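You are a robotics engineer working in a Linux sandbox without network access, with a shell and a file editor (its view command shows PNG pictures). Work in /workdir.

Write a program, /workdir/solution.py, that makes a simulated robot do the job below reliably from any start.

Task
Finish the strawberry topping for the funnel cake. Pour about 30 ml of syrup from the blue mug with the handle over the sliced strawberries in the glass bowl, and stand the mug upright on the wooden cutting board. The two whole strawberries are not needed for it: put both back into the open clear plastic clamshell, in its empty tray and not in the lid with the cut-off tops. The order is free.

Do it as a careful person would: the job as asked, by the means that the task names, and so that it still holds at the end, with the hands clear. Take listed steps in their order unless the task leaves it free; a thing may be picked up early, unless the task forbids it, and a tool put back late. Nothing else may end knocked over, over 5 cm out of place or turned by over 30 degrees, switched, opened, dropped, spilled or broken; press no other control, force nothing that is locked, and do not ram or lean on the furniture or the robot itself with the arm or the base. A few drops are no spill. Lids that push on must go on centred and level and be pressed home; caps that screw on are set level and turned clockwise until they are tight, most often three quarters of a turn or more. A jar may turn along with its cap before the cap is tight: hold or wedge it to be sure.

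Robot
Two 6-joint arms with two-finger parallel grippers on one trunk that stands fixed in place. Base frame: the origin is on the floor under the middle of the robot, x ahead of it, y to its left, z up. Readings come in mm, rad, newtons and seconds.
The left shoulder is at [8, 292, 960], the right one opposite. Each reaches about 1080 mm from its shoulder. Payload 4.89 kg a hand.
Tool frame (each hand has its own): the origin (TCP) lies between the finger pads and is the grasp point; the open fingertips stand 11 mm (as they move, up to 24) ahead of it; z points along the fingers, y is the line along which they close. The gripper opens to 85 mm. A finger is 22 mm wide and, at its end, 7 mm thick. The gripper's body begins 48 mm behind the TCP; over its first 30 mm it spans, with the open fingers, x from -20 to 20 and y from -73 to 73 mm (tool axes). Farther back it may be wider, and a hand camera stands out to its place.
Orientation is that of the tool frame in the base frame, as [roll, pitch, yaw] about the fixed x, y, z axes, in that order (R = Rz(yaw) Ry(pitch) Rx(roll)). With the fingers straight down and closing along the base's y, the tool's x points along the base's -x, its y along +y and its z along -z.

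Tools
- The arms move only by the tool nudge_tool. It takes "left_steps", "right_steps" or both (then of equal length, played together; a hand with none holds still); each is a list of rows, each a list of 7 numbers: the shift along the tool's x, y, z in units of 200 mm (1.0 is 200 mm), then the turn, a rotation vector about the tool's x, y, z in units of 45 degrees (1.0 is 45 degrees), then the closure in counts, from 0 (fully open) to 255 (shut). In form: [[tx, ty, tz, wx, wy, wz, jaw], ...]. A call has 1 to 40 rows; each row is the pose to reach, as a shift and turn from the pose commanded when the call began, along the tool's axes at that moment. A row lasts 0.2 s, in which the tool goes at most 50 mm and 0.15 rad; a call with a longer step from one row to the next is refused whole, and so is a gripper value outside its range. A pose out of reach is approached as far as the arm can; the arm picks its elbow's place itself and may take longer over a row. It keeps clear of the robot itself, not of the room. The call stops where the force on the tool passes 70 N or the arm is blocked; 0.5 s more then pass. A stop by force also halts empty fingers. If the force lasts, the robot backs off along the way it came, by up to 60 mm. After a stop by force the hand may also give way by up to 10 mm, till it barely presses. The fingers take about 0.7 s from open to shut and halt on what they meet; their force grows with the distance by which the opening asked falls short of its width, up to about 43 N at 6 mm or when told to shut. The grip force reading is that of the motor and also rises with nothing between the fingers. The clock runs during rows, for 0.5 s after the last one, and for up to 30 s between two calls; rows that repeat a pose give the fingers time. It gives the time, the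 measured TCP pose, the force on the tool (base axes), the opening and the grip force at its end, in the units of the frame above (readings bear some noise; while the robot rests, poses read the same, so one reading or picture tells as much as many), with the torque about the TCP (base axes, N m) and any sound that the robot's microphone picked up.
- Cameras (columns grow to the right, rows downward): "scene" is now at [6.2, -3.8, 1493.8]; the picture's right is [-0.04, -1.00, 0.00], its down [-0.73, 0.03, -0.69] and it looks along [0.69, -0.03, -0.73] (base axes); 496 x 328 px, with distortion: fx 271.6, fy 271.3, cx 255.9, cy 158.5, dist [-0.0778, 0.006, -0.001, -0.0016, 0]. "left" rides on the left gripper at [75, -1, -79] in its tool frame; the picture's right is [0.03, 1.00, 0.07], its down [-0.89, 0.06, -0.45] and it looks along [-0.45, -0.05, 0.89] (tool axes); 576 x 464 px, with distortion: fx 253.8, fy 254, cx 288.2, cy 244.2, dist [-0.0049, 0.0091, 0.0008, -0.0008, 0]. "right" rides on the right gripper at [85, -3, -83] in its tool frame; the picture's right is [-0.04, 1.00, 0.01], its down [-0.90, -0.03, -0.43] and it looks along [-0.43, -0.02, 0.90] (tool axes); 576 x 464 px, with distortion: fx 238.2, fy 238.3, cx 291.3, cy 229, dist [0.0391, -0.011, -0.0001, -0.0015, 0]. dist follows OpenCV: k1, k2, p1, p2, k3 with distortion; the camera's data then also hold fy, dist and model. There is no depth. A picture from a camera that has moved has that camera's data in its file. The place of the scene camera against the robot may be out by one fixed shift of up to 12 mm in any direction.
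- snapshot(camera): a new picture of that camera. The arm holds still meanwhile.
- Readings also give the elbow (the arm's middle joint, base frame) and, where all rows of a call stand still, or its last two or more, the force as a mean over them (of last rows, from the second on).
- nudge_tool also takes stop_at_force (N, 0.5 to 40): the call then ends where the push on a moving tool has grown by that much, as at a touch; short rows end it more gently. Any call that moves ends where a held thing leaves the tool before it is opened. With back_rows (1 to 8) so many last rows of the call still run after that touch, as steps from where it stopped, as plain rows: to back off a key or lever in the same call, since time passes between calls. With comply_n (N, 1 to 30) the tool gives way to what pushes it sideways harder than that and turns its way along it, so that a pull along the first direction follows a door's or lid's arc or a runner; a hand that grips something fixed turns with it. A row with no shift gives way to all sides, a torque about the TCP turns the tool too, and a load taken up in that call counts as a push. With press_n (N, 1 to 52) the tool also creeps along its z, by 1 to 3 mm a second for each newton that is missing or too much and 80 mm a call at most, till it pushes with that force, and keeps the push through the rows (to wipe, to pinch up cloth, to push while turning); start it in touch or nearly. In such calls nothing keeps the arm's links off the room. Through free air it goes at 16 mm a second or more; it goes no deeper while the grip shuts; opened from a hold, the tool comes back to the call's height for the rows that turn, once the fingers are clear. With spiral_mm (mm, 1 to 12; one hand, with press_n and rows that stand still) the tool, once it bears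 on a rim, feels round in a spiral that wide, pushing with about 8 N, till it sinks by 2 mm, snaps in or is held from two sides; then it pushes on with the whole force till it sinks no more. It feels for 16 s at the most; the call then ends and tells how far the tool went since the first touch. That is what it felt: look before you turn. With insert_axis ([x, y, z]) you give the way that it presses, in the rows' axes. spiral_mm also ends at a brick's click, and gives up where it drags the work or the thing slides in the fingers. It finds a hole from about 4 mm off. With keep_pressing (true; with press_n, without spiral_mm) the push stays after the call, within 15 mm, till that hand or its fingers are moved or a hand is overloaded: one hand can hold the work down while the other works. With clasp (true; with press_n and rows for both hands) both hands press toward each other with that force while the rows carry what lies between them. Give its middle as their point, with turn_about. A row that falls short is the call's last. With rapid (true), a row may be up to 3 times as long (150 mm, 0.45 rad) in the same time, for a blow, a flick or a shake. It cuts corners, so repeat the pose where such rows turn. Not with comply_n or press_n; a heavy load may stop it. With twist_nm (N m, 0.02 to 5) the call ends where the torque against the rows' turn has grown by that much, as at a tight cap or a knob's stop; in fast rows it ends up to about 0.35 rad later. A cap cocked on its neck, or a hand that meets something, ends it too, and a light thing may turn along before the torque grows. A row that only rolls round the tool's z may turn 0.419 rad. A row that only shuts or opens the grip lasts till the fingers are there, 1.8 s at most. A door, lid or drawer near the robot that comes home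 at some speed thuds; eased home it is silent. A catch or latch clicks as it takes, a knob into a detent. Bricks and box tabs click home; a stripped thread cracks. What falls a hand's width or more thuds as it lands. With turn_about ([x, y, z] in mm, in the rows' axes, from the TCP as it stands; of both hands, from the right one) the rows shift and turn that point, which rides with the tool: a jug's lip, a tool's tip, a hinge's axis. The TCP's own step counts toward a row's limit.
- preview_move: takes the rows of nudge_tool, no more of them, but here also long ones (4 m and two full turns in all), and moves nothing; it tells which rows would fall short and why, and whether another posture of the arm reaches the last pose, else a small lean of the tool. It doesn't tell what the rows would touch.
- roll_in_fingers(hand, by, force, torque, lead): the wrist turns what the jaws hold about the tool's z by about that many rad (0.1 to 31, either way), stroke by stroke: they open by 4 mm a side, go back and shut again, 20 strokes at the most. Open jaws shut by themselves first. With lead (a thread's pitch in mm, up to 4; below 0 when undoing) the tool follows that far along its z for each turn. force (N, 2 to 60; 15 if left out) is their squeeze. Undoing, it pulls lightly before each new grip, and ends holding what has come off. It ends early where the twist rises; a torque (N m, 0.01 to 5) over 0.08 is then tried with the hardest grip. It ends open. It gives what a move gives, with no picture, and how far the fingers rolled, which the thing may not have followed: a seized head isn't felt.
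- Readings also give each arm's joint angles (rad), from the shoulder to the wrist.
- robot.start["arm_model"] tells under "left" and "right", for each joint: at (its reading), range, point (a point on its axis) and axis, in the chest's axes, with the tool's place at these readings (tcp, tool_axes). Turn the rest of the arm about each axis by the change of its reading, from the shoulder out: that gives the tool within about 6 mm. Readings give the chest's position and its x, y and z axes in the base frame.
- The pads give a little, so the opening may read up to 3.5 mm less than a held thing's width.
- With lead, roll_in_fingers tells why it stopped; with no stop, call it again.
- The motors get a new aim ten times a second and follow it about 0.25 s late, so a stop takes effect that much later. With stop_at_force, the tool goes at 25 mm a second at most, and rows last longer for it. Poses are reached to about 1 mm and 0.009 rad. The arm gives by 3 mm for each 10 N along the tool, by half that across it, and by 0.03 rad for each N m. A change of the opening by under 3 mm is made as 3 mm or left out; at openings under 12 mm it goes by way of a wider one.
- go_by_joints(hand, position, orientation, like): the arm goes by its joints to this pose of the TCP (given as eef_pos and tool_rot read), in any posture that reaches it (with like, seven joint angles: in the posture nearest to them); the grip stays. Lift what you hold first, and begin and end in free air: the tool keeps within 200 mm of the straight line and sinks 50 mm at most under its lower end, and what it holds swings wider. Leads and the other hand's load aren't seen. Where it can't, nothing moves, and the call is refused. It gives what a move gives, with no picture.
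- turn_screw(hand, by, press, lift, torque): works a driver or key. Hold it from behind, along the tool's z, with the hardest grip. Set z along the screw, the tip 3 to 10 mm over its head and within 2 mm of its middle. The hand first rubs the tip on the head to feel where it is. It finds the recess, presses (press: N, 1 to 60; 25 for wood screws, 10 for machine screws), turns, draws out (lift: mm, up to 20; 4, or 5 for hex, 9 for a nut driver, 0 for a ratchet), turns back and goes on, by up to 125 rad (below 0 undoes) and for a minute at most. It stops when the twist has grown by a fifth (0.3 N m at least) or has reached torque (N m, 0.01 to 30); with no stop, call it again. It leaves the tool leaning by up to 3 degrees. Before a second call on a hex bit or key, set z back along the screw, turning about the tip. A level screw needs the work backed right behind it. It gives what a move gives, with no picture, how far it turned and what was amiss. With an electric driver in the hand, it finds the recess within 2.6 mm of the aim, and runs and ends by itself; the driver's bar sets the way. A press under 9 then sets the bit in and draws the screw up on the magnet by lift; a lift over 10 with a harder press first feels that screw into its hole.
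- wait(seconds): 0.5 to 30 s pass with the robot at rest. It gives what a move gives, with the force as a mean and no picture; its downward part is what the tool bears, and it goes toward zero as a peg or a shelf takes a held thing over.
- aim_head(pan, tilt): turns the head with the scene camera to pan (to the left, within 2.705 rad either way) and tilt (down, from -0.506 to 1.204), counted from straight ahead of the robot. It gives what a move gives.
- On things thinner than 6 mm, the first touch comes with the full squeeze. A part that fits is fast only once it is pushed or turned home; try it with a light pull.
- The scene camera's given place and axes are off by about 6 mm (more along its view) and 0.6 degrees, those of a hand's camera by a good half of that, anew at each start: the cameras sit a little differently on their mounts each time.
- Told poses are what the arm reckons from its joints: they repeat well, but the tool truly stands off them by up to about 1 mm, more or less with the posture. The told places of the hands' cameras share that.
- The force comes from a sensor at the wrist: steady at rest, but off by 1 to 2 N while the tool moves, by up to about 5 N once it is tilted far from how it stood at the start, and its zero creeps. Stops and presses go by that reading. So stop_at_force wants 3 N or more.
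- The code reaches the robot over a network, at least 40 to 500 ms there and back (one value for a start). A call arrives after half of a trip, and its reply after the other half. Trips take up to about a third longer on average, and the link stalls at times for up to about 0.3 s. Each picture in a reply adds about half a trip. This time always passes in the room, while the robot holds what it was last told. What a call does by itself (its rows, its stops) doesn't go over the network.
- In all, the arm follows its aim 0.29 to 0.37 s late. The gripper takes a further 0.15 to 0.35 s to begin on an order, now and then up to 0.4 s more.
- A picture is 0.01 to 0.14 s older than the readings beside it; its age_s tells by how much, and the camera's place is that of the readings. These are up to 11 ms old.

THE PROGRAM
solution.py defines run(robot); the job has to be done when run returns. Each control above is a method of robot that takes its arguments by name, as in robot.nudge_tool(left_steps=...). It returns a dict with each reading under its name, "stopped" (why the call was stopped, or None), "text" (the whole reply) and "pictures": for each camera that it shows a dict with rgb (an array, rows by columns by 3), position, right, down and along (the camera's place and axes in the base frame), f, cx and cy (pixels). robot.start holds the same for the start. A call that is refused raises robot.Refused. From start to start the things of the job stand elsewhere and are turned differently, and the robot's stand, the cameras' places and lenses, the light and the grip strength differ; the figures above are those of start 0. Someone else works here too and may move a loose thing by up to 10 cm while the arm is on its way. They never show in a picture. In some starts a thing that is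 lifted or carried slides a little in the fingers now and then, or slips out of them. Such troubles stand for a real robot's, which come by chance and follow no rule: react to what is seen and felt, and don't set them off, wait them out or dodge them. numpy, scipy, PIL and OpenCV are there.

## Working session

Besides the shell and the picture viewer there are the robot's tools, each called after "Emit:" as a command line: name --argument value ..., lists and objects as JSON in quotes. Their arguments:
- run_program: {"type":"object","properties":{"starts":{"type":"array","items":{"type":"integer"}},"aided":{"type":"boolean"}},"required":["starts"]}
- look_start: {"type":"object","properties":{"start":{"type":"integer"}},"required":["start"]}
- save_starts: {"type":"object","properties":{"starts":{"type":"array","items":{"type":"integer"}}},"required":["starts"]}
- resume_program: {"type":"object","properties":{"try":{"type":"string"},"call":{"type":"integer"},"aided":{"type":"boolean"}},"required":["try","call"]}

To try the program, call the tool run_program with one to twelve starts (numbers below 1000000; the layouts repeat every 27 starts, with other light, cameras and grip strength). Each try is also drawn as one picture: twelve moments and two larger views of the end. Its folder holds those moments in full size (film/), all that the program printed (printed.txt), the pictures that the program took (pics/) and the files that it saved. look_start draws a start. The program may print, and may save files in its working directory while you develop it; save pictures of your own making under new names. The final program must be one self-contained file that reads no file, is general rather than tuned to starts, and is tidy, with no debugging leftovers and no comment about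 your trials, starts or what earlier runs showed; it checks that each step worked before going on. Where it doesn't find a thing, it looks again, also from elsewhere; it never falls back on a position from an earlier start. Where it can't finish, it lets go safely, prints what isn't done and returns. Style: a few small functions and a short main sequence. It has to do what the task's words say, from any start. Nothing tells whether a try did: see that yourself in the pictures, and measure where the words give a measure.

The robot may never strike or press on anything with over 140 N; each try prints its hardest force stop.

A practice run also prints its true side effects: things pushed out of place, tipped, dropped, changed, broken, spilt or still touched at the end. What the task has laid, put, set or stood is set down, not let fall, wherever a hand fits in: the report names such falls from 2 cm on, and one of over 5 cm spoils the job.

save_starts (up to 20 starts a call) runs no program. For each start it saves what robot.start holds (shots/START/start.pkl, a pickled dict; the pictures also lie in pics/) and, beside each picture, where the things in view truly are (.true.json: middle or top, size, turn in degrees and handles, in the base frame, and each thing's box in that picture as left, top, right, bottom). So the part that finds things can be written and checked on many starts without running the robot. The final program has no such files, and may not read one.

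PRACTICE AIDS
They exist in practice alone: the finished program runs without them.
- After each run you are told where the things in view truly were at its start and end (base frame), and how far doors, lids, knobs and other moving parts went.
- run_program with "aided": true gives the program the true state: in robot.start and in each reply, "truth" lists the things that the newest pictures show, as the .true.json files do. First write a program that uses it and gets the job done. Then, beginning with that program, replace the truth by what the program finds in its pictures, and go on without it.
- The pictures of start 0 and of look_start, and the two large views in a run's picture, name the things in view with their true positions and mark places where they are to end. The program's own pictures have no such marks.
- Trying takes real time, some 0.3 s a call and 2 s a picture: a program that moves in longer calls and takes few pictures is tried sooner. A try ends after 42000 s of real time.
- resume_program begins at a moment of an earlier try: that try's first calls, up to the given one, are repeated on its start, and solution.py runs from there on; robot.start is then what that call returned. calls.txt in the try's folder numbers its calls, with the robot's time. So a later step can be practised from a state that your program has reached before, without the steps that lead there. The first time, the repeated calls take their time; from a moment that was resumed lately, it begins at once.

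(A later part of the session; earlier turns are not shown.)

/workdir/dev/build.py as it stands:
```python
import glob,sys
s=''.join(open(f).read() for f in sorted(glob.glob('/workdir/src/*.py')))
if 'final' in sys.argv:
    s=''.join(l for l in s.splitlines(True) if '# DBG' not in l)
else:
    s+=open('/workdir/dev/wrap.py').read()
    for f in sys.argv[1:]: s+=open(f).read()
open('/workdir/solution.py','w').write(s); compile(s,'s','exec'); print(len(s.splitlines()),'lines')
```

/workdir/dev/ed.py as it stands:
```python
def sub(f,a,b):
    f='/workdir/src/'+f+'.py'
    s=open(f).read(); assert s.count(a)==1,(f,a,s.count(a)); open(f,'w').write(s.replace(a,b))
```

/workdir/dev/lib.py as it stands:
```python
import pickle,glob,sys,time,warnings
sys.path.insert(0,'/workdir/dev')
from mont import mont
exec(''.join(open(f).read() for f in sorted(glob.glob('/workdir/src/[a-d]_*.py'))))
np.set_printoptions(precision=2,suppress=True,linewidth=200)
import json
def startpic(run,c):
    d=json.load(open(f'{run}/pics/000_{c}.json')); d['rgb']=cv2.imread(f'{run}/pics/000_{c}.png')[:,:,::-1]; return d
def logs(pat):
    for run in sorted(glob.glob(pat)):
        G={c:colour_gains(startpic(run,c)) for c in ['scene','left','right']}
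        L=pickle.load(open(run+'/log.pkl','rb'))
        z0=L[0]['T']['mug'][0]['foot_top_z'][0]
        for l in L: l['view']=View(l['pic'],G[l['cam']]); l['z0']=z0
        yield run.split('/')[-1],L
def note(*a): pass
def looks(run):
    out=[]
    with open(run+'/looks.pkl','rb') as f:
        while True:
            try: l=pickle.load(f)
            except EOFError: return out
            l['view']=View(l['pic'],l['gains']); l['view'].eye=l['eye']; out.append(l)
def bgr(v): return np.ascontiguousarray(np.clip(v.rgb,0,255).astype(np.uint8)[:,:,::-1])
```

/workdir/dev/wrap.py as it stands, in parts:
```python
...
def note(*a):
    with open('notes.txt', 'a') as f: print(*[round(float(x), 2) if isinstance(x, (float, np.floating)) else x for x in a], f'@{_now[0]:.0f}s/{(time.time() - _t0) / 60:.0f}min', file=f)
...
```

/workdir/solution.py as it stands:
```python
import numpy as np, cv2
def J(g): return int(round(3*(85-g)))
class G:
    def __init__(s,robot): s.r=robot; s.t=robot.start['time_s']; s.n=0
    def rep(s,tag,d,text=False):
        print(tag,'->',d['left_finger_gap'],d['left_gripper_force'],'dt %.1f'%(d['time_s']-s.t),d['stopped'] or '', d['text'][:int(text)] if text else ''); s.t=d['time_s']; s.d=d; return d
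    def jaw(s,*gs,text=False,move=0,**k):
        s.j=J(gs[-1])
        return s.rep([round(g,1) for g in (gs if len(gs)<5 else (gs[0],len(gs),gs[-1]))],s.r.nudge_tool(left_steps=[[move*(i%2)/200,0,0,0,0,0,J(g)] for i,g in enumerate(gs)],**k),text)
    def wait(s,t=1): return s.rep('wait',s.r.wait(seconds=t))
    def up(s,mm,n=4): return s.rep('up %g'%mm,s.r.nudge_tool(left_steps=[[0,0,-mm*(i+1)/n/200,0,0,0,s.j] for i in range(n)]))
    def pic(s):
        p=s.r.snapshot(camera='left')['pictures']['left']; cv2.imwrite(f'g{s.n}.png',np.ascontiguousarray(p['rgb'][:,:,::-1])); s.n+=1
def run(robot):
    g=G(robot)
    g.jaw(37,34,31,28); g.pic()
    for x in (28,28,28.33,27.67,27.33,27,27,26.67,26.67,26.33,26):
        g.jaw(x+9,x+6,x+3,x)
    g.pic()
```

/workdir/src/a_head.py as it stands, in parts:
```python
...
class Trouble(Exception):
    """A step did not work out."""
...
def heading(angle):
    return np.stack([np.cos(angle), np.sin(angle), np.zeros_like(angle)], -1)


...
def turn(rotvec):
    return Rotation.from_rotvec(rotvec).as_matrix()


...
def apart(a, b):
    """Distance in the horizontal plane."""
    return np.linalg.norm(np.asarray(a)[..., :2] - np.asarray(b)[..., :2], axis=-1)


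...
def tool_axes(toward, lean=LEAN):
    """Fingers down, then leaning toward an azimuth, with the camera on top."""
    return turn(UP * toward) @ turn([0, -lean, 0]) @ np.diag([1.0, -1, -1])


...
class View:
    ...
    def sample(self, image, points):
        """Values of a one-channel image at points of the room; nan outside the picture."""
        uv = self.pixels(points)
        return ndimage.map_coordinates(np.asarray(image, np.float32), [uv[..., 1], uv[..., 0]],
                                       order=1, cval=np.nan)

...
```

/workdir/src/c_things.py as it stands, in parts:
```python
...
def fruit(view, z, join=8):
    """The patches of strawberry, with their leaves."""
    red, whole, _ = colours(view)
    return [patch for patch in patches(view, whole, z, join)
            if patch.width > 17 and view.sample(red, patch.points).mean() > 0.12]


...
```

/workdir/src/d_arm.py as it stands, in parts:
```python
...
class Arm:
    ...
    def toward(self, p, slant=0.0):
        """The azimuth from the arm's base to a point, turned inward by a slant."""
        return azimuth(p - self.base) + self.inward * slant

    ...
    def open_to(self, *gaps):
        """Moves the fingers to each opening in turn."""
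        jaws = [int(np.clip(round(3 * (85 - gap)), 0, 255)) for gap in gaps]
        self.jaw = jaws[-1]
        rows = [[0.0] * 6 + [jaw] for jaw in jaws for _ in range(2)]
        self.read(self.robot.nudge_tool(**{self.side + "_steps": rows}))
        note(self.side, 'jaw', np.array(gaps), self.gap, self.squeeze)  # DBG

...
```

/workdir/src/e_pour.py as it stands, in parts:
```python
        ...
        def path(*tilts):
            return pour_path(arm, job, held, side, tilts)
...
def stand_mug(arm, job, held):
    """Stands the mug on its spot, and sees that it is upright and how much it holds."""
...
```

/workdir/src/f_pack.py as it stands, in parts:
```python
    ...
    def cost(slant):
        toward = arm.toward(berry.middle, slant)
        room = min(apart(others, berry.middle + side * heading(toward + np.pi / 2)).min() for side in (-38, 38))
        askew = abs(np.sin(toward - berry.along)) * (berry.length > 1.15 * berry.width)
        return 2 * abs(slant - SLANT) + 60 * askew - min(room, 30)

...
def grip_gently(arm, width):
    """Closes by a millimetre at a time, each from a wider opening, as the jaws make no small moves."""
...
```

```bash
cd /workdir && cat dev/t27.py; python3 dev/t27.py 'runs/01[345]*' | cut -c1-300
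```

```text
import glob,sys,re
for r in sorted(glob.glob(sys.argv[1])):
    o=[]
    for l in open(r+'/notes.txt'):
        if l.startswith('fit_mug'): o.append(l.split(']')[2].split()[0][:4]); ax=l.split('[')[2].split(']')[0].split()
        if l.startswith('grip'): o.append('(ax %s sag %s)'%(','.join(ax),l.split(']')[1].split()[0]))
        if l.startswith('bowl at'): w=l.split(); o.append(f'POUR {w[4]} {w[6]}>{w[8]}')
        if l.startswith('TROUBLE') and 'straw' not in l: o.append(l[8:30])
    print(r[5:],*o)
013_start30 56.8 57.3 57.1 57.5 57.0 (ax 0.2,-0.5 sag [-0.1) POUR 0.8 0.>side 64.8 (ax -0.3,-1.8 sag [-0.3) 63.1
013_start33 53.8 53.9 53.5 54.2 53.5 (ax 0.6,0.1 sag [0.1) POUR 1.1 0.>side 62.9 (ax 0.4,-0.4 sag [0.1) 62.4
013_start35 51.9 52.3 51.9 52.3 53.2 (ax -0.3,-0.3 sag [) POUR -3. ]>1.01 60.8 (ax -0.9,-1.7 sag [) 60.8
013_start42 48.9 49.2 49.1 49.1 49.2 (ax 0.1,-0.9 sag [-0.1) POUR 1.2 0.>side 54.6 (ax 0.2,0.2 sag [-0.1) POUR 3.6 0.>side 57.7 (ax -0.2,-2.8 sag [-0.2) 57.3
013_start54 53.5 54.3 53.9 54.2
013_start55 55.8 55.4 55.4 55.5 55.0 (ax 0.2,-0.7 sag [-0.1) POUR 3.8 0.>side 64.1 (ax 0.1,-0.8 sag [-0.) 63.5
013_start56 55.7 55.7 56.3 56.5 57.3 (ax 0.2,-0.3 sag [0.3)
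013_start58 55.1 54.8 54.6 54.5 53.8 (ax 1.5,1. sag [-0.4) POUR 6.3 0.>side 63.1 (ax 1.1,0.7 sag [-0.4) 61.8
014_start54 54.0 a place is out of reac a place is out of reac a place is out of reac 53.6 54.1 54.0 54.2 54.2 54.0 (ax 0.5,0.1 sag -0.0) 54.0 (ax 1.1,-0.6 sag -0.21) POUR 1.01 57.69>63.14 58.3 (ax -0.7,-4. sag -4.42) 58.4 only 17 ml are poured  57.8 a place is out of reac 58.1 a place is out of rea
014_start59 49.2 49.2 49.6 49.3 49.3 49.5 49.3 (ax -0.3,-0.2 sag -0.09) 50.3 (ax -0.4,-0.9 sag -0.74) POUR 1.01 54.82>60.05 57.6 (ax -0.4,-0.1 sag -0.05) 57.3
014_start61 49.7 49.8 49.4 49.0 48.9 48.8 48.4 (ax 0.1,1. sag 0.11) 48.9 (ax -0.7,1.1 sag 0.12) POUR 1.01 54.68>59.91 55.4 (ax -0.2,-1.2 sag -1.92) 56.7
014_start63 58.7 58.8 58.7 58.5 59.1 59.1 58.6 (ax 0.2,-0.2 sag 0.06) 58.9 (ax 0.3,-0.3 sag 0.09) POUR 1.01 60.61>66.35 67.3 (ax -0.6,-1.1 sag -0.88) 66.4
014_start64 55.3 55.3 55.8 55.6 55.7 55.5 55.6 (ax -0.,-0.6 sag -0.8) 55.4 (ax -0.3,-0.9 sag -0.6) POUR 1.01 58.73>64.27 64.6 (ax -0.5,-1.1 sag -1.09) 64.1
014_start65 57.6 57.5 58.0 58.0 58.7 58.7 58.4 (ax -0.3,-0. sag -0.14) 58.5 (ax -0.1,-0.2 sag -0.0) POUR 1.01 60.24>65.94 68.4 (ax -0.1,0.4 sag 0.3) 67.5
014_start66 50.6 50.4 50.6 50.5 50.2 50.2 50.4 (ax -0.3,-0.8 sag -0.97) 50.3 (ax -0.2,-1.6 sag -1.86) POUR 1.01 55.49>60.76 57.8 (ax -0.2,0.9 sag -1.62) 58.2
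014_start67 the bowl is not in sig the bowl is not in sig the bowl is not in sig
014_start68 53.6 a place is out of reac 53.3 53.3 53.8 54.1 54.4 54.1 (ax 0.2,-0.3 sag 0.19) 54.3 (ax 0.1,-0.2 sag 0.3) POUR 1.01 57.39>62.81 62.1 (ax -0.7,-0.1 sag 0.19) 61.3
014_start82 54.1 53.7 54.2 53.9 54.5 54.7 54.0 (ax -0.1,-1.2 sag -1.11) 54.1 (ax 0.3,-1.2 sag -1.14) POUR 1.01 57.69>63.13 61.4 (ax -0.3,-1.1 sag -0.88) 61.2
014_start83 47.8 48.0 48.2 48.2 48.3 48.4 48.5 (ax -0.5,-0.6 sag -0.14) 48.5 (ax -0.3,-0.3 sag 0.03) POUR 1.01 54.05>59.25 55.7 (ax -0.6,0.2 sag 0.43) 56.0
014_start85 55.8 56.0 55.6 55.3 55.3 55.1 54.9 (ax 0.1,-0.1 sag -0.06) 54.6 (ax 0.3,0.4 sag -0.12) POUR 1.01 58.58>64.11 65.4 (ax 0.8,0.2 sag -0.07) 64.4
015_start111 51.6 51.7 52.3 51.7 52.0 52.3 52.2 52.0 (ax 0.3,-0.2 sag -0.16) 52.1 (ax 0.2,-0.3 sag -0.09) POUR 1.01 56.3>61.46 60.0 (ax -0.2,0.1 sag 0.03) 59.9
015_start114 60.7 60.5 61.1 61.1 61.2 61.6 61.5 61.9 (ax 0.,-0.3 sag -0.23) 61.8 (ax 0.2,-0.2 sag -0.24) POUR 1.01 62.16>67.93 72.1 (ax -0.2,0.4 sag -0.01) 70.6
015_start116 51.3 51.5 51.3 51.1 51.1 50.4 51.2 51.4 (ax 0.2,0.1 sag 0.13) 50.7 (ax 0.4,-0.1 sag 0.46) POUR 1.01 55.96>61.1 59.3 (ax -0.3,0. sag 0.26) 59.2
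015_start122 58.0 57.8 58.2 57.9 57.7 58.6 58.5 the mug is not where i 57.8 57.8 57.0 57.0 58.2 58.2 58.2 (ax -0.1,-0.3 sag 0.08) 57.4 (ax 0.,0.2 sag 0.44) POUR 1.01 59.85>65.34 66.8 (ax 0.3,-0.4 sag -0.22) 66.6
015_start123 57.8 57.9 57.1 56.5 56.6 57.2 57.2 57.3 (ax 0.1,-1.3 sag -1.5) 57.4 (ax 0.2,-1.4 sag -1.58) POUR 1.01 59.75>65.23 67.7 (ax -0.2,0.8 sag -1.47) 66.3
015_start124 56.8 stopped in row 1 (left 57.1 56.0 55.8 55.9 54.9 54.8 54.9 (ax 0.3,-0.4 sag -0.01) 54.3 (ax 0.2,-0.2 sag 0.13) POUR 1.01 59.28>64.71 65.8 (ax 0.1,0.1 sag -0.05) 65.3
015_start54 53.7 54.0 54.1 53.8 53.8 54.3 54.2 54.0 (ax 1.,-0.5 sag -0.57) 53.9 (ax 0.8,-0.3 sag -0.57) POUR 1.01 57.62>62.89 61.0 (ax 0.6,-0.2 sag -0.22) 61.2
015_start61 50.0 stopped in row 1 (left 50.1 49.2 49.1 48.9 48.8 48.9 48.8 (ax -0.4,0.6 sag -0.22) 49.0 (ax -0.3,0.3 sag -0.26) POUR 1.01 54.88>59.95 57.3 (ax -1.1,-2.9 sag -3.78) 58.3
015_start64 55.0 55.7 55.6 55.7 55.8 55.7 55.6 55.6 (ax -0.,-1.3 sag -0.6) 55.6 (ax -0.2,-0.8 sag -0.47) POUR 1.01 58.79>64.16 62.8 (ax -0.4,-1.8 sag -1.38) 62.7
015_start66 50.6 50.3 50.6 50.8 50.7 50.2 50.3 50.6 (ax 0.3,0.4 sag -0.12) 50.5 (ax -0.1,0. sag -0.11) POUR 1.01 55.48>60.58 57.9 (ax 0.1,0.7 sag 0.05) 58.4
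015_start67 61.6 60.6 60.0 60.0 60.0 60.2 59.9 59.7 (ax 0.2,-0.3 sag -0.11) 61.1 (ax -0.,-0.6 sag -0.38) POUR 1.01 61.77>67.49 67.2 (ax -1.4,-6. sag -5.84) 65.9 only 22 ml are poured  66.6 64.4 64.2 64.2 64.2 (ax 0.1,-0.4 sag -0.01) 63.9 (ax -0.2,-0. sag 0.02) POUR 1.01 65.42>67.94 72.1 (ax -0.2,0.2
015_start82 54.2 54.1 54.0 54.0 54.0 54.4 54.6 54.4 (ax 0.3,0.2 sag 0.09) 54.6 (ax 0.5,-0.2 sag 0.03) POUR 1.01 57.67>62.94 62.8 (ax 0.1,-0. sag 0.22) 62.2
```

```bash
cd /workdir && cat > dev/t29.py <<'E'
import numpy as np
from scipy.optimize import least_squares
# start depth, tilt, in hand, on board, sag change
D=np.array([
[49.35,60.05,57.6,57.3,0.7],[49.1,59.91,55.4,56.7,-2.0],[58.8,66.35,67.3,66.4,-1],[55.55,64.27,64.6,64.1,-.5],[58.2,65.94,68.4,67.5,.3],[50.4,60.76,57.8,58.2,0],[53.9,62.81,62.1,61.3,0],[54.2,63.13,61.4,61.2,-1],[48.2,59.25,55.7,56.0,.4],[55.3,64.11,65.4,64.4,0],
[52.0,61.46,60.0,59.9,0],[61.3,67.93,72.1,70.6,0],[51.1,61.1,59.3,59.2,0],[57.8,65.34,66.8,66.6,0],[57.2,65.23,67.7,66.3,0],[55.5,64.71,65.8,65.3,0],[54.0,62.89,61.0,61.2,-.3],[49.1,59.95,57.3,58.3,-3.5],[55.6,64.16,62.8,62.7,-1.3],[50.5,60.58,57.9,58.4,0],[54.3,62.94,62.8,62.2,0]])
B=35.1
def held(t,H):
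    x=np.clip(1-np.linspace(0,H,2000)/np.tan(t)/B,-1,1)
    return np.mean(np.arccos(x)-x*np.sqrt(1-x*x))/np.pi*H  # mm of fill
for d in D[np.argsort(D[:,0])]:
    print(d[0],d[1],'model depth %.1f'%(88-held(np.radians(d[1]),88)),'hand %.1f board %.1f'%(d[2],d[3]),'poured %.1f %.1f'%(3.87*(d[2]-d[0]),3.87*(d[3]-d[0])),d[4])
for name,fin in (('board',D[:,3]),('hand',D[:,2])):
    f=least_squares(lambda x:[x[0]-held(np.radians(t+x[1]),x[0])-y for t,y in zip(D[:,1],fin)],[88,0]); print(name,f.x,f.fun.std()*3.87)
    c=np.polyfit(D[:,1],fin,1); print(c,(np.polyval(c,D[:,1])-fin).std()*3.87)
    print('poured vs start',np.polyfit(D[:,0]-54,3.87*(fin-D[:,0]),1))
E
python3 dev/t29.py
```

```text
48.2 59.25 model depth 56.5 hand 55.7 board 56.0 poured 29.0 30.2 0.4
49.1 59.91 model depth 57.5 hand 55.4 board 56.7 poured 24.4 29.4 -2.0
49.1 59.95 model depth 57.6 hand 57.3 board 58.3 poured 31.7 35.6 -3.5
49.35 60.05 model depth 57.8 hand 57.6 board 57.3 poured 31.9 30.8 0.7
50.4 60.76 model depth 58.8 hand 57.8 board 58.2 poured 28.6 30.2 0.0
50.5 60.58 model depth 58.6 hand 57.9 board 58.4 poured 28.6 30.6 0.0
51.1 61.1 model depth 59.3 hand 59.3 board 59.2 poured 31.7 31.3 0.0
52.0 61.46 model depth 59.9 hand 60.0 board 59.9 poured 31.0 30.6 0.0
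53.9 62.81 model depth 61.9 hand 62.1 board 61.3 poured 31.7 28.6 0.0
54.0 62.89 model depth 62.0 hand 61.0 board 61.2 poured 27.1 27.9 -0.3
54.2 63.13 model depth 62.3 hand 61.4 board 61.2 poured 27.9 27.1 -1.0
54.3 62.94 model depth 62.1 hand 62.8 board 62.2 poured 32.9 30.6 0.0
55.3 64.11 model depth 63.7 hand 65.4 board 64.4 poured 39.1 35.2 0.0
55.5 64.71 model depth 64.6 hand 65.8 board 65.3 poured 39.9 37.9 0.0
55.55 64.27 model depth 64.0 hand 64.6 board 64.1 poured 35.0 33.1 -0.5
55.6 64.16 model depth 63.8 hand 62.8 board 62.7 poured 27.9 27.5 -1.3
57.2 65.23 model depth 65.3 hand 67.7 board 66.3 poured 40.6 35.2 0.0
57.8 65.34 model depth 65.4 hand 66.8 board 66.6 poured 34.8 34.1 0.0
58.2 65.94 model depth 66.3 hand 68.4 board 67.5 poured 39.5 36.0 0.3
58.8 66.35 model depth 66.8 hand 67.3 board 66.4 poured 32.9 29.4 -1.0
61.3 67.93 model depth 68.9 hand 72.1 board 70.6 poured 41.8 36.0 0.0
board [92.81176578 -0.88674823] 2.572783701234369
[  1.62436842 -40.23944072] 2.475975221861774
poured vs start [ 0.31678271 31.81007786]
hand [99.29364128 -1.53774044] 3.2047802891785246
[  1.85986898 -54.81737538] 3.1522210839262113
poured vs start [ 0.92840749 32.88094569]
```

```bash
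cd /workdir && cp -r src dev/src_v3 && cat >> dev/t29.py <<'E'
for H in (90,91,92):
    f=least_squares(lambda x:[H-held(np.radians(t+x[0]),H)-y for t,y in zip(D[:,1],D[:,3])],[0]); print(H,f.x,np.radians(f.x),f.fun.std()*3.87)
E
python3 dev/t29.py | tail -3; cat dev/ed.py; cat dev/t24.py; cat dev/truth.py
```

```text
90 [-0.40523871] [-0.00707275] 2.7625545753261265
91 [-0.58851981] [-0.01027161] 2.6525134445205576
92 [-0.75824971] [-0.01323395] 2.5888334624078566
def sub(f,a,b):
    f='/workdir/src/'+f+'.py'
    s=open(f).read(); assert s.count(a)==1,(f,a,s.count(a)); open(f,'w').write(s.replace(a,b))
from lib import *
from truth import *
# berry / heap detection against the layouts, in looks before any berry is taken + later for the untouched
for run in sorted(glob.glob(sys.argv[1])):
    T=layout(start_of(run)); z=counter_of(run); L=looks(run)
    B=sorted([np.array([*t['centre'][:2],z+18.]) for t in T['strawberry']],key=lambda p:[t['centre'][2] for t in T['strawberry'] if t['centre'][0]==p[0]])
    bowl=np.array(T['glass bowl'][0]['centre']); tray=np.array(T['strawberry clamshell'][0]['centre'])
    print('==',run)
    for i,l in enumerate(L[:int(sys.argv[2])]):
        if l['cam']!='left' or l['held']: continue
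        v=l['view']; bs=berries(v,z); red=colours(v)[0]; o=[]
        for n,p in zip('LU',B):
            uv=v.pixels(p); m=[b for b in bs if apart(b.middle,p)<25]
            if m: b=m[0]; o.append(f'{n} d{np.linalg.norm(v.eye-p):.0f} e{apart(b.middle,p):.0f} {b.width:.0f}x{b.length:.0f} r{v.sample(red,b.points).mean():.2f}')
            elif 20<uv[0]<556 and 20<uv[1]<270: o.append(f'{n} miss')
        for b in bs:
            if min(apart(b.middle,p) for p in B)>25: o.append(('tray' if apart(b.middle,tray)<90 else 'FALSE%s'%b.middle[:2].round())+f' {b.width:.0f}x{b.length:.0f}')
        for h in heaps(v,z+20):
            o.append('bowl' if apart(h,bowl)<70 else 'tops' if 90<apart(h,tray)<165 else 'HEAP%s'%h[:2].round())
        print('  ',i,' | '.join(o))
import json,os,re,numpy as np
def layout(s):
    s%=27; T={}
    for c in ['scene','left','right']:
        for t in json.load(open(f'/workdir/shots/{s}/pics/000_{c}.true.json'))['things']:
            t.pop('box',None); T[json.dumps(t)]=t
    o={}
    for t in T.values(): o.setdefault(t['name'],[]).append(t)
    return o
def counter_of(run):
    for l in open(run+'/notes.txt'):
        if l.startswith('counter'): return float(l.split()[1])
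    return 900.
def start_of(run): return int(run.split('start')[-1])
```

```bash
cd /workdir && diff -rq src dev/src_v3; cat > /tmp/e1.py <<'E'
import sys; sys.path.insert(0,'/workdir/dev')
from ed import sub
sub('a_head','MUG_DEPTH = 88.0','MUG_DEPTH = 91.0')
sub('a_head','CLEARANCE = 25.0 ','CLEARANCE = 14.0 ')
sub('a_head','ENOUGH_ML = 24.0 ','ENOUGH_ML = 25.0 ')
sub('a_head','BERRY_SQUEEZE = 2.2                   # N; enough to hold a strawberry, too little to dent it\n',
 'BERRY_OPENING = 52                    # of the fingers as they sink round a strawberry\n'
 'STROKE = 3                            # the smallest move that the fingers make\n'
 'TOUCH = 0.45                          # N; the least grip force that tells of a thing in the fingers\n')
sub('d_arm','self.squeeze > 0.8 and','self.squeeze > TOUCH and')
sub('d_arm',"""        rows = [[0.0] * 6 + [jaw] for jaw in jaws for _ in range(2)]
""","""        rows = [[0.0] * 6 + [jaw] for jaw in jaws + jaws[-1:]]
""")
sub('e_pour','+ 0.003 + 0.008 * job.portions','+ 0.01 + 0.003 * job.portions')
sub('e_pour',"""    stand_mug(arm, job, held)
    if job.full - job.syrup < ENOUGH_ML:""","""    stand_mug(arm, job, held)
    if job.full - job.syrup < ENOUGH_ML - GAUGE_ML:""")
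sub('a_head',"BERRIES = 2\n","GAUGE_ML = 2.5                        # how far a reading of the syrup's level may be out\nBERRIES = 2\n")
sub('f_pack','''    """Tool axes for taking a strawberry across its length, those with most room first."""
''','''    """Tool axes for taking a strawberry: across its length if the fingers have room, else along it."""
''')
sub('f_pack','''    others = np.concatenate([around[(view.sample(red | wood, around) > 0.5) & (apart(around, berry.middle) > 28)], *rims])
''','''    taken = (view.sample(red | wood, around) > 0.5) & (apart(around, berry.middle) > 28)
    others = np.vstack([around[taken], *rims, *job.obstacles])
''')
sub('f_pack','''        room = min(apart(others, berry.middle + side * heading(toward + np.pi / 2)).min() for side in (-38, 38))
        askew = abs(np.sin(toward - berry.along)) * (berry.length > 1.15 * berry.width)
        return 2 * abs(slant - SLANT) + 60 * askew - min(room, 30)

    slants = sorted(STRAIGHT + np.arange(0.0, np.pi, 0.05), key=cost)
    note('berry', berry.middle, berry.width, berry.length, np.degrees(berry.along), 'slant', slants[0], cost(slants[0]))  # DBG
    return [tool_axes(arm.toward(berry.middle, slant), lean)
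            for slant, lean in ((slants[0], 0.3), (slants[0], 0), (STRAIGHT, 0.5))]
''','''        room = np.max(np.abs((others - berry.middle) @ turn(UP * toward))[:, :2] - [11, 37], axis=1).min()
        askew = min(abs(np.sin(toward - berry.along)), abs(np.cos(toward - berry.along)) + 0.5)
        return 2 * abs(slant - SLANT) + 60 * askew - 10 * min(room, 5)

    best = min(STRAIGHT + np.arange(0.0, np.pi, 0.05), key=cost)
    note('berry', berry.middle, berry.width, berry.length, np.degrees(berry.along), 'slant', best, cost(best))  # DBG
    return [tool_axes(arm.toward(berry.middle, slant), lean) for slant, lean in ((best, 0.3), (best, 0), (STRAIGHT, 0.5))]
''')
sub('f_pack','''def grip_gently(arm, width):
    """Closes by a millimetre at a time, each from a wider opening, as the jaws make no small moves."""
    for gap in np.arange(width + 3, 19, -1.0):
        arm.open_to(gap + 5, gap)
        if arm.squeeze > BERRY_SQUEEZE:
            return
''','''def grip_gently(arm, width):
    """Closes stroke by stroke; from a mere touch, only by one more millimetre, lest it dents the fruit."""
    gaps = np.arange(BERRY_OPENING, 21, -STROKE)
    arm.open_to(BERRY_OPENING, *gaps[gaps > width + 6])
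    for gap in gaps[gaps <= width + 6]:
        arm.open_to(gap)
        if TOUCH < arm.squeeze < 2 * TOUCH:
            arm.open_to(gap - 1 + 2 * STROKE, gap - 1 + STROKE, gap - 1)
        if arm.squeeze > TOUCH:
            return
''')
sub('f_pack','arm.open_to(56)','arm.open_to(BERRY_OPENING)')
sub('f_pack','''        raise Trouble("a finger met something beside the strawberry")''','''        job.obstacles += [berry.middle + side * R[:, 1] for side in (-30, 30)]
        raise Trouble("a finger met something beside the strawberry")''')
sub('f_pack','portions=0, taken=0)','portions=0, taken=0, obstacles=[])')
sub('f_pack','tries=3','tries=5')
sub('f_pack','        for _ in range(3):\n            steps','        for _ in range(2):\n            steps')
E
python3 /tmp/e1.py && cat > dev/berries_only.py <<'E'

def serve_syrup(arm, job):
    """(skipped)"""
E
python3 dev/build.py dev/berries_only.py && grep -n "jaw" runs/015_start64/notes.txt | head -40
```

```text
1018 lines
35:left jaw [56] 56.4 0.0 @52s/6min
39:left jaw [35.5 30.5] 30.4 0.0 @61s/8min
40:left jaw [34.5 29.5] 29.6 0.5 @63s/8min
41:left jaw [33.5 28.5] 29.1 0.5 @65s/9min
42:left jaw [32.5 27.5] 27.2 0.3 @67s/9min
43:left jaw [31.5 26.5] 26.8 0.5 @69s/9min
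44:left jaw [30.5 25.5] 26.0 2.0 @71s/10min
45:left jaw [29.5 24.5] 32.5 1.5 @74s/10min
46:left jaw [28.5 23.5] 24.8 3.1 @76s/11min
78:left jaw [40.8] 40.4 0.0 @102s/16min
81:left jaw [85] 85.2 0.1 @107s/17min
93:left jaw [56] 56.4 0.0 @120s/20min
97:left jaw [37. 32.] 32.5 0.0 @129s/21min
98:left jaw [36. 31.] 30.8 0.1 @131s/22min
99:left jaw [35. 30.] 29.6 0.1 @133s/22min
100:left jaw [34. 29.] 28.8 0.1 @135s/22min
101:left jaw [33. 28.] 28.1 0.0 @137s/23min
102:left jaw [32. 27.] 26.8 0.2 @140s/23min
103:left jaw [31. 26.] 26.0 0.1 @142s/24min
104:left jaw [30. 25.] 24.8 0.1 @144s/24min
105:left jaw [29. 24.] 24.0 0.2 @146s/25min
106:left jaw [28. 23.] 22.8 0.1 @148s/25min
107:left jaw [27. 22.] 22.0 0.0 @150s/25min
108:left jaw [26. 21.] 20.8 0.1 @153s/26min
109:left jaw [25. 20.] 20.0 0.0 @155s/26min
111:left jaw [34.] 34.0 0.0 @157s/27min
113:left jaw [85] 85.2 0.0 @162s/28min
125:left jaw [56] 56.4 0.1 @179s/31min
129:left jaw [38.9 33.9] 34.4 0.1 @188s/33min
130:left jaw [37.9 32.9] 33.5 0.1 @189s/33min
131:left jaw [36.9 31.9] 32.5 0.0 @191s/33min
132:left jaw [35.9 30.9] 31.2 0.1 @193s/34min
133:left jaw [34.9 29.9] 30.4 0.0 @195s/34min
134:left jaw [33.9 28.9] 29.6 0.4 @196s/35min
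135:left jaw [32.9 27.9] 28.8 2.2 @199s/35min
136:left jaw [31.9 26.9] 28.8 2.0 @201s/35min
137:left jaw [30.9 25.9] 28.1 5.2 @204s/36min
169:left jaw [44.1] 44.0 0.0 @228s/41min
172:left jaw [85] 84.8 0.0 @234s/42min
209:right jaw [0] 79.2 21.6 @278s/51min
```

Emit:
run_program --starts '[82,124,61,64,66,122,116,114,67,123,137,138]'

```text
start 82: the program ran to its end; ended at 464 s after 318 calls; force stops 0; side effects: berry on the floor; berry broken; picture: runs/019_start82/film.png
truly, at the start (base frame, mm): mug middle [634.0, -481.0, 939.0], turned -90.0 degrees; glass bowl middle [863.0, -68.0, 935.0], turned -87.0 degrees; cutting board top [778.0, -102.0, 910.0], turned -87.0 degrees; strawberry middle [569.0, 32.0, 904.0], turned -87.0 degrees; strawberry clamshell middle [688.0, 274.0, 910.0], turned 116.0 degrees; strawberry middle [407.0, 223.0, 913.0], turned -158.0 degrees; strawberry top middle [589.0, 332.0, 902.0], turned 96.0 degrees; strawberry top middle [562.0, 383.0, 904.0], turned 99.0 degrees; strawberry top middle [586.0, 390.0, 913.0], turned 81.0 degrees; strawberry top middle [607.0, 366.0, 902.0], turned 100.0 degrees; strawberry top middle [644.0, 356.0, 902.0], turned 107.0 degrees; clamshell lid middle [633.0, 388.0, 905.0], turned to 180.0 degrees (shut 0.0, open 180.0)
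truly, at the end (base frame, mm): mug middle [634.0, -481.0, 939.0], turned -90.0 degrees; glass bowl middle [863.0, -68.0, 935.0], turned -87.0 degrees; cutting board top [778.0, -102.0, 910.0], turned -87.0 degrees; strawberry middle [714.0, 284.0, 906.0], turned 78.0 degrees; strawberry clamshell middle [688.0, 274.0, 910.0], turned 116.0 degrees; strawberry top middle [562.0, 383.0, 904.0], turned 99.0 degrees; strawberry top middle [586.0, 390.0, 913.0], turned 81.0 degrees
truly, parts that move: clamshell lid turns from 0 (shut) to 180 (open) degrees: 180 at the start, 180 to 180 on the way, 180 at the end; kitchen scale tare button slides from 0 (shut) to 2 (open) mm: -0 at the start, -0 to -0 on the way, -0 at the end; top utensil unit drawer slides from 0 (shut) to 475 (open) mm: 0 at the start, 0 to 0 on the way, 0 at the end
Trouble: the fingers missed the strawberry
Trouble: no further strawberry is in sight
Trouble: no further strawberry is in sight
Trouble: no further strawberry is in sight
Trouble: no further strawberry is in sight
Trouble: no further strawberry is in sight
Trouble: no further strawberry is in sight
Trouble: no further strawberry is in sight
Trouble: no further strawberry is in sight
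Trouble: no further strawberry is in sight
Not done: put both whole strawberries into the clamshell's tray

start 124: the program ran to its end; ended at 176 s after 173 calls; force stops 0; side effects: none; picture: runs/019_start124/film.png
truly, at the start (base frame, mm): mug middle [637.0, -160.0, 945.0], turned -55.0 degrees; glass bowl middle [898.0, -69.0, 940.0], turned -84.0 degrees; cutting board top [815.0, -107.0, 915.0], turned -84.0 degrees; strawberry middle [599.0, 15.0, 910.0], turned -84.0 degrees; strawberry clamshell middle [978.0, 404.0, 916.0], turned 139.0 degrees; strawberry middle [790.0, 232.0, 918.0], turned -3.0 degrees
truly, at the end (base frame, mm): mug middle [637.0, -160.0, 945.0], turned -55.0 degrees; glass bowl middle [898.0, -69.0, 940.0], turned -84.0 degrees; cutting board top [815.0, -107.0, 915.0], turned -84.0 degrees; strawberry middle [993.0, 426.0, 912.0], turned 84.0 degrees; strawberry clamshell middle [978.0, 404.0, 916.0], turned 139.0 degrees; strawberry middle [965.0, 375.0, 914.0], turned -124.0 degrees
truly, parts that move: clamshell lid turns from 0 (shut) to 180 (open) degrees: 178.9 at the start, 178.8 to 178.9 on the way, 178.8 at the end; scraps tub lid turns from 0 (shut) to 108 (open) degrees: -0 at the start, -0 to -0 on the way, -0 at the end; top cutlery unit drawer slides from 0 (shut) to 475 (open) mm: 0 at the start, 0 to 0 on the way, 0 at the end; scraps tub handle turns from -138 (shut) to 138 (open) degrees: -138 at the start, -138 to -138 on the way, -138 at the end
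Both strawberries lie in the tray.

start 61: the program ran to its end; ended at 244 s after 170 calls; force stops 0; side effects: none; picture: runs/019_start61/film.png
truly, at the start (base frame, mm): mug middle [560.0, -353.0, 940.0], turned -88.0 degrees; glass bowl middle [868.0, -82.0, 936.0], turned -89.0 degrees; cutting board top [782.0, -113.0, 911.0], turned -89.0 degrees; strawberry middle [577.0, 26.0, 905.0], turned -89.0 degrees; strawberry clamshell middle [683.0, 318.0, 911.0], turned 92.0 degrees; strawberry middle [715.0, 204.0, 914.0], turned -155.0 degrees
truly, at the end (base frame, mm): mug middle [560.0, -353.0, 940.0], turned -88.0 degrees; glass bowl middle [868.0, -82.0, 936.0], turned -89.0 degrees; cutting board top [782.0, -113.0, 911.0], turned -89.0 degrees; strawberry middle [706.0, 301.0, 911.0], turned 86.0 degrees; strawberry clamshell middle [683.0, 318.0, 911.0], turned 92.0 degrees; strawberry middle [665.0, 288.0, 907.0], turned 72.0 degrees; strawberry top middle [614.0, 471.0, 903.0], turned 70.0 degrees; strawberry top middle [639.0, 466.0, 915.0], turned 55.0 degrees
truly, parts that move: clamshell lid turns from 0 (shut) to 180 (open) degrees: 178.9 at the start, 178.9 to 179 on the way, 179 at the end
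Both strawberries lie in the tray.

start 64: the program ran to its end; ended at 202 s after 204 calls; force stops 0; side effects: berry broken; picture: runs/019_start64/film.png
truly, at the start (base frame, mm): mug middle [626.0, -268.0, 956.0], turned -54.0 degrees; glass bowl middle [909.0, -23.0, 952.0], turned -85.0 degrees; cutting board top [824.0, -60.0, 927.0], turned -85.0 degrees; strawberry middle [611.0, 67.0, 921.0], turned -85.0 degrees; strawberry clamshell middle [1095.0, 403.0, 927.0], turned -116.0 degrees; strawberry middle [514.0, 328.0, 929.0], turned 106.0 degrees
truly, at the end (base frame, mm): mug middle [626.0, -268.0, 956.0], turned -54.0 degrees; glass bowl middle [909.0, -23.0, 952.0], turned -85.0 degrees; cutting board top [824.0, -60.0, 927.0], turned -85.0 degrees; strawberry middle [1121.0, 402.0, 923.0], turned 84.0 degrees; strawberry clamshell middle [1095.0, 403.0, 927.0], turned -116.0 degrees; strawberry middle [1060.0, 420.0, 925.0], turned 166.0 degrees
truly, parts that move: clamshell lid turns from 0 (shut) to 180 (open) degrees: 180 at the start, 180 to 180 on the way, 180 at the end; top cutlery unit drawer slides from 0 (shut) to 475 (open) mm: 0 at the start, 0 to 0 on the way, 0 at the end; second cutlery unit drawer slides from 0 (shut) to 475 (open) mm: 0 at the start, 0 to 0 on the way, 0 at the end
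Trouble: the fingers missed the strawberry
Both strawberries lie in the tray.

start 66: the program ran to its end; ended at 212 s after 179 calls; force stops 0; side effects: none; picture: runs/019_start66/film.png
truly, at the start (base frame, mm): mug middle [504.0, -223.0, 949.0], turned -9.0 degrees; glass bowl middle [875.0, -171.0, 944.0], turned -93.0 degrees; cutting board top [786.0, -195.0, 919.0], turned -93.0 degrees; strawberry middle [592.0, -41.0, 914.0], turned -93.0 degrees; strawberry clamshell middle [1064.0, 169.0, 920.0], turned -42.0 degrees; strawberry middle [440.0, -30.0, 922.0], turned -94.0 degrees
truly, at the end (base frame, mm): mug middle [504.0, -223.0, 949.0], turned -9.0 degrees; glass bowl middle [875.0, -171.0, 944.0], turned -93.0 degrees; cutting board top [786.0, -195.0, 919.0], turned -93.0 degrees; strawberry middle [1063.0, 137.0, 916.0], turned 75.0 degrees; strawberry clamshell middle [1064.0, 169.0, 920.0], turned -42.0 degrees; strawberry middle [1064.0, 188.0, 917.0], turned -36.0 degrees
truly, parts that move: top cutlery unit drawer slides from 0 (shut) to 475 (open) mm: 0 at the start, 0 to 0 on the way, 0 at the end; scraps tub lid turns from 0 (shut) to 108 (open) degrees: -0 at the start, -0 to -0 on the way, -0 at the end; clamshell lid turns from 0 (shut) to 180 (open) degrees: 180 at the start, 180 to 180 on the way, 180 at the end; left island cupboard door turns from 0 (shut) to 108 (open) degrees: 0 at the start, 0 to 0 on the way, 0 at the end
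Both strawberries lie in the tray.

start 122: the program ran to its end; ended at 162 s after 171 calls; force stops 0; side effects: none; picture: runs/019_start122/film.png
truly, at the start (base frame, mm): mug middle [427.0, -270.0, 950.0], turned 134.0 degrees; glass bowl middle [757.0, -97.0, 946.0], turned -87.0 degrees; cutting board top [672.0, -131.0, 921.0], turned -87.0 degrees; strawberry middle [463.0, 2.0, 915.0], turned -87.0 degrees; strawberry clamshell middle [1011.0, 304.0, 921.0], turned -24.0 degrees; strawberry middle [494.0, 205.0, 924.0], turned 134.0 degrees
truly, at the end (base frame, mm): mug middle [427.0, -270.0, 950.0], turned 134.0 degrees; glass bowl middle [757.0, -97.0, 946.0], turned -87.0 degrees; cutting board top [672.0, -131.0, 921.0], turned -87.0 degrees; strawberry middle [1008.0, 269.0, 917.0], turned 79.0 degrees; strawberry clamshell middle [1011.0, 304.0, 921.0], turned -24.0 degrees; strawberry middle [987.0, 330.0, 917.0], turned -27.0 degrees; teaspoon middle [642.0, -552.0, 910.0], turned -24.0 degrees
truly, parts that move: scraps tub lid turns from 0 (shut) to 108 (open) degrees: -0 at the start, -0 to -0 on the way, -0 at the end; clamshell lid turns from 0 (shut) to 180 (open) degrees: 180 at the start, 180 to 180 on the way, 180 at the end; second cutlery unit drawer slides from 0 (shut) to 475 (open) mm: 0 at the start, 0 to 0 on the way, 0 at the end
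Both strawberries lie in the tray.

start 116: the program ran to its end; ended at 214 s after 175 calls; force stops 0; side effects: berry broken; picture: runs/019_start116/film.png
truly, at the start (base frame, mm): mug middle [605.0, -447.0, 952.0], turned -27.0 degrees; glass bowl middle [868.0, -143.0, 948.0], turned -93.0 degrees; cutting board top [780.0, -168.0, 922.0], turned -93.0 degrees; strawberry middle [586.0, -13.0, 917.0], turned -93.0 degrees; strawberry clamshell middle [945.0, 225.0, 923.0], turned 10.0 degrees; strawberry middle [723.0, 133.0, 925.0], turned -145.0 degrees
truly, at the end (base frame, mm): mug middle [605.0, -447.0, 952.0], turned -27.0 degrees; glass bowl middle [868.0, -143.0, 948.0], turned -93.0 degrees; cutting board top [780.0, -168.0, 922.0], turned -93.0 degrees; strawberry middle [945.0, 200.0, 919.0], turned 69.0 degrees; strawberry clamshell middle [945.0, 225.0, 923.0], turned 10.0 degrees; strawberry middle [970.0, 244.0, 919.0], turned -37.0 degrees
truly, parts that move: top utensil unit drawer slides from 0 (shut) to 475 (open) mm: 0 at the start, 0 to 0 on the way, 0 at the end; clamshell lid turns from 0 (shut) to 180 (open) degrees: 180 at the start, 180 to 180 on the way, 180 at the end; top cutlery unit drawer slides from 0 (shut) to 475 (open) mm: 0 at the start, 0 to 0 on the way, 0 at the end; left island cupboard door turns from 0 (shut) to 108 (open) degrees: 0 at the start, 0 to 0 on the way, 0 at the end; second cutlery unit drawer slides from 0 (shut) to 475 (open) mm: 0 at the start, 0 to 0 on the way, 0 at the end
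Both strawberries lie in the tray.

start 114: the program ran to its end; ended at 178 s after 175 calls; force stops 0; side effects: none; picture: runs/019_start114/film.png
truly, at the start (base frame, mm): mug middle [495.0, -182.0, 951.0], turned -175.0 degrees; glass bowl middle [868.0, -136.0, 947.0], turned -86.0 degrees; cutting board top [783.0, -171.0, 922.0], turned -86.0 degrees; strawberry middle [572.0, -40.0, 917.0], turned -86.0 degrees; strawberry clamshell middle [854.0, 290.0, 922.0], turned -101.0 degrees; strawberry middle [671.0, 219.0, 925.0], turned -112.0 degrees
truly, at the end (base frame, mm): mug middle [495.0, -182.0, 951.0], turned -175.0 degrees; glass bowl middle [868.0, -136.0, 947.0], turned -86.0 degrees; cutting board top [783.0, -171.0, 922.0], turned -86.0 degrees; strawberry middle [875.0, 265.0, 922.0], turned 94.0 degrees; strawberry clamshell middle [854.0, 290.0, 922.0], turned -101.0 degrees; strawberry middle [822.0, 293.0, 918.0], turned 32.0 degrees
truly, parts that move: kitchen scale tare button slides from 0 (shut) to 2 (open) mm: -0 at the start, -0 to -0 on the way, -0 at the end; clamshell lid turns from 0 (shut) to 180 (open) degrees: 180 at the start, 180 to 180 on the way, 180 at the end
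Both strawberries lie in the tray.

start 67: the program ran to its end; ended at 191 s after 198 calls; force stops 0; side effects: none; picture: runs/019_start67/film.png
truly, at the start (base frame, mm): mug middle [574.0, -522.0, 954.0], turned -138.0 degrees; glass bowl middle [840.0, -111.0, 949.0], turned -84.0 degrees; cutting board top [756.0, -149.0, 924.0], turned -84.0 degrees; strawberry middle [541.0, -26.0, 919.0], turned -84.0 degrees; strawberry clamshell middle [894.0, 346.0, 925.0], turned 25.0 degrees; strawberry middle [485.0, 242.0, 927.0], turned -176.0 degrees
truly, at the end (base frame, mm): mug middle [574.0, -522.0, 954.0], turned -138.0 degrees; glass bowl middle [840.0, -111.0, 949.0], turned -84.0 degrees; cutting board top [756.0, -149.0, 924.0], turned -84.0 degrees; strawberry middle [879.0, 356.0, 921.0], turned 87.0 degrees; strawberry clamshell middle [894.0, 346.0, 925.0], turned 25.0 degrees; strawberry middle [924.0, 314.0, 921.0], turned -47.0 degrees
truly, parts that move: kitchen scale tare button slides from 0 (shut) to 2 (open) mm: -0 at the start, -0 to -0 on the way, -0 at the end; top utensil unit drawer slides from 0 (shut) to 475 (open) mm: 0 at the start, 0 to 0 on the way, 0 at the end; clamshell lid turns from 0 (shut) to 180 (open) degrees: 180 at the start, 180 to 180 on the way, 180 at the end; scraps tub lid turns from 0 (shut) to 108 (open) degrees: -0 at the start, -0 to -0 on the way, -0 at the end; top cutlery unit drawer slides from 0 (shut) to 475 (open) mm: 0 at the start, 0 to 0 on the way, 0 at the end; second cutlery unit drawer slides from 0 (shut) to 475 (open) mm: 0 at the start, 0 to 0 on the way, 0 at the end; scraps tub handle turns from -138 (shut) to 138 (open) degrees: -138 at the start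, -138 to -138 on the way, -138 at the end; left island cupboard door turns from 0 (shut) to 108 (open) degrees: 0 at the start, 0 to 0 on the way, 0 at the end
Both strawberries lie in the tray.

start 123: the program ran to its end; ended at 175 s after 166 calls; force stops 0; side effects: none; picture: runs/019_start123/film.png
truly, at the start (base frame, mm): mug middle [464.0, -487.0, 955.0], turned -179.0 degrees; glass bowl middle [820.0, -184.0, 951.0], turned -89.0 degrees; cutting board top [734.0, -214.0, 925.0], turned -89.0 degrees; strawberry middle [530.0, -72.0, 920.0], turned -89.0 degrees; strawberry clamshell middle [828.0, 155.0, 926.0], turned 93.0 degrees; strawberry middle [463.0, 103.0, 928.0], turned 83.0 degrees; strawberry slice middle [786.0, -224.0, 972.0], turned -121.0 degrees
truly, at the end (base frame, mm): mug middle [464.0, -487.0, 955.0], turned -179.0 degrees; glass bowl middle [820.0, -184.0, 951.0], turned -89.0 degrees; cutting board top [734.0, -214.0, 925.0], turned -89.0 degrees; strawberry middle [802.0, 156.0, 922.0], turned 71.0 degrees; strawberry clamshell middle [828.0, 155.0, 926.0], turned 93.0 degrees; strawberry middle [873.0, 156.0, 924.0], turned -167.0 degrees
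truly, parts that move: top utensil unit drawer slides from 0 (shut) to 475 (open) mm: 0 at the start, 0 to 0 on the way, 0 at the end; clamshell lid turns from 0 (shut) to 180 (open) degrees: 180 at the start, 180 to 180 on the way, 180 at the end; top cutlery unit drawer slides from 0 (shut) to 475 (open) mm: 0 at the start, 0 to 0 on the way, 0 at the end; left island cupboard door turns from 0 (shut) to 108 (open) degrees: 0 at the start, 0 to 0 on the way, 0 at the end; second cutlery unit drawer slides from 0 (shut) to 475 (open) mm: 0 at the start, 0 to 0 on the way, 0 at the end
Both strawberries lie in the tray.

start 137: the program ran to its end; ended at 176 s after 181 calls; force stops 0; side effects: none; picture: runs/019_start137/film.png
truly, at the start (base frame, mm): mug middle [414.0, -450.0, 944.0], turned 93.0 degrees; glass bowl middle [796.0, -201.0, 940.0], turned -97.0 degrees; cutting board top [706.0, -221.0, 914.0], turned -97.0 degrees; strawberry middle [522.0, -54.0, 909.0], turned -97.0 degrees; strawberry clamshell middle [1033.0, 179.0, 915.0], turned 19.0 degrees; strawberry middle [525.0, 52.0, 917.0], turned 3.0 degrees; strawberry slice middle [757.0, -237.0, 960.0], turned -128.0 degrees; strawberry slice middle [755.0, -194.0, 954.0], turned -7.0 degrees; strawberry slice middle [763.0, -218.0, 953.0], turned 62.0 degrees; strawberry slice middle [780.0, -234.0, 955.0], turned 4.0 degrees; strawberry slice middle [768.0, -179.0, 952.0], turned 150.0 degrees; strawberry slice middle [779.0, -200.0, 950.0], turned -8.0 degrees; strawberry slice middle [793.0, -197.0, 956.0], turned -89.0 degrees; strawberry slice middle [801.0, -235.0, 952.0], turned -39.0 degrees; strawberry slice middle [783.0, -166.0, 946.0], turned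 -54.0 degrees; strawberry slice middle [810.0, -213.0, 956.0], turned 120.0 degrees
truly, at the end (base frame, mm): mug middle [414.0, -450.0, 944.0], turned 93.0 degrees; glass bowl middle [796.0, -201.0, 940.0], turned -97.0 degrees; cutting board top [706.0, -221.0, 914.0], turned -97.0 degrees; strawberry middle [1038.0, 208.0, 911.0], turned 78.0 degrees; strawberry clamshell middle [1033.0, 179.0, 915.0], turned 19.0 degrees; strawberry middle [1027.0, 155.0, 911.0], turned -177.0 degrees
truly, parts that move: top utensil unit drawer slides from 0 (shut) to 475 (open) mm: 0 at the start, 0 to 0 on the way, 0 at the end; scraps tub lid turns from 0 (shut) to 108 (open) degrees: -0 at the start, -0 to -0 on the way, -0 at the end; top cutlery unit drawer slides from 0 (shut) to 475 (open) mm: 0 at the start, 0 to 0 on the way, 0 at the end; clamshell lid turns from 0 (shut) to 180 (open) degrees: 180 at the start, 180 to 180 on the way, 180 at the end; left island cupboard door turns from 0 (shut) to 108 (open) degrees: 0 at the start, 0 to 0 on the way, 0 at the end; scraps tub handle turns from -138 (shut) to 138 (open) degrees: -138 at the start, -138 to -138 on the way, -138 at the end
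Both strawberries lie in the tray.

start 138: the program ran to its end; ended at 236 s after 215 calls; force stops 0; side effects: berry broken; picture: runs/019_start138/film.png
truly, at the start (base frame, mm): mug middle [446.0, -458.0, 950.0], turned -139.0 degrees; glass bowl middle [772.0, -117.0, 946.0], turned -95.0 degrees; cutting board top [683.0, -138.0, 920.0], turned -95.0 degrees; strawberry middle [494.0, 22.0, 915.0], turned -95.0 degrees; strawberry clamshell middle [1097.0, 326.0, 921.0], turned -50.0 degrees; strawberry middle [574.0, 364.0, 923.0], turned 0.0 degrees; strawberry slice middle [734.0, -154.0, 966.0], turned -126.0 degrees
truly, at the end (base frame, mm): mug middle [446.0, -458.0, 950.0], turned -139.0 degrees; glass bowl middle [772.0, -117.0, 946.0], turned -95.0 degrees; cutting board top [683.0, -138.0, 920.0], turned -95.0 degrees; strawberry middle [1129.0, 325.0, 917.0], turned 85.0 degrees; strawberry clamshell middle [1097.0, 326.0, 921.0], turned -50.0 degrees; strawberry middle [1079.0, 305.0, 916.0], turned -96.0 degrees; teaspoon middle [592.0, -481.0, 909.0], turned 22.0 degrees
truly, parts that move: top utensil unit drawer slides from 0 (shut) to 475 (open) mm: 0 at the start, 0 to 0 on the way, 0 at the end; scraps tub lid turns from 0 (shut) to 108 (open) degrees: -0 at the start, -0 to -0 on the way, -0 at the end; clamshell lid turns from 0 (shut) to 180 (open) degrees: 180 at the start, 180 to 180 on the way, 180 at the end; left island cupboard door turns from 0 (shut) to 108 (open) degrees: 0 at the start, 0 to 0 on the way, 0 at the end; top cutlery unit drawer slides from 0 (shut) to 475 (open) mm: 0 at the start, 0 to 0 on the way, 0 at the end; second cutlery unit drawer slides from 0 (shut) to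 475 (open) mm: 0 at the start, 0 to 0 on the way, 0 at the end
Trouble: the fingers missed the strawberry
Both strawberries lie in the tray.
```

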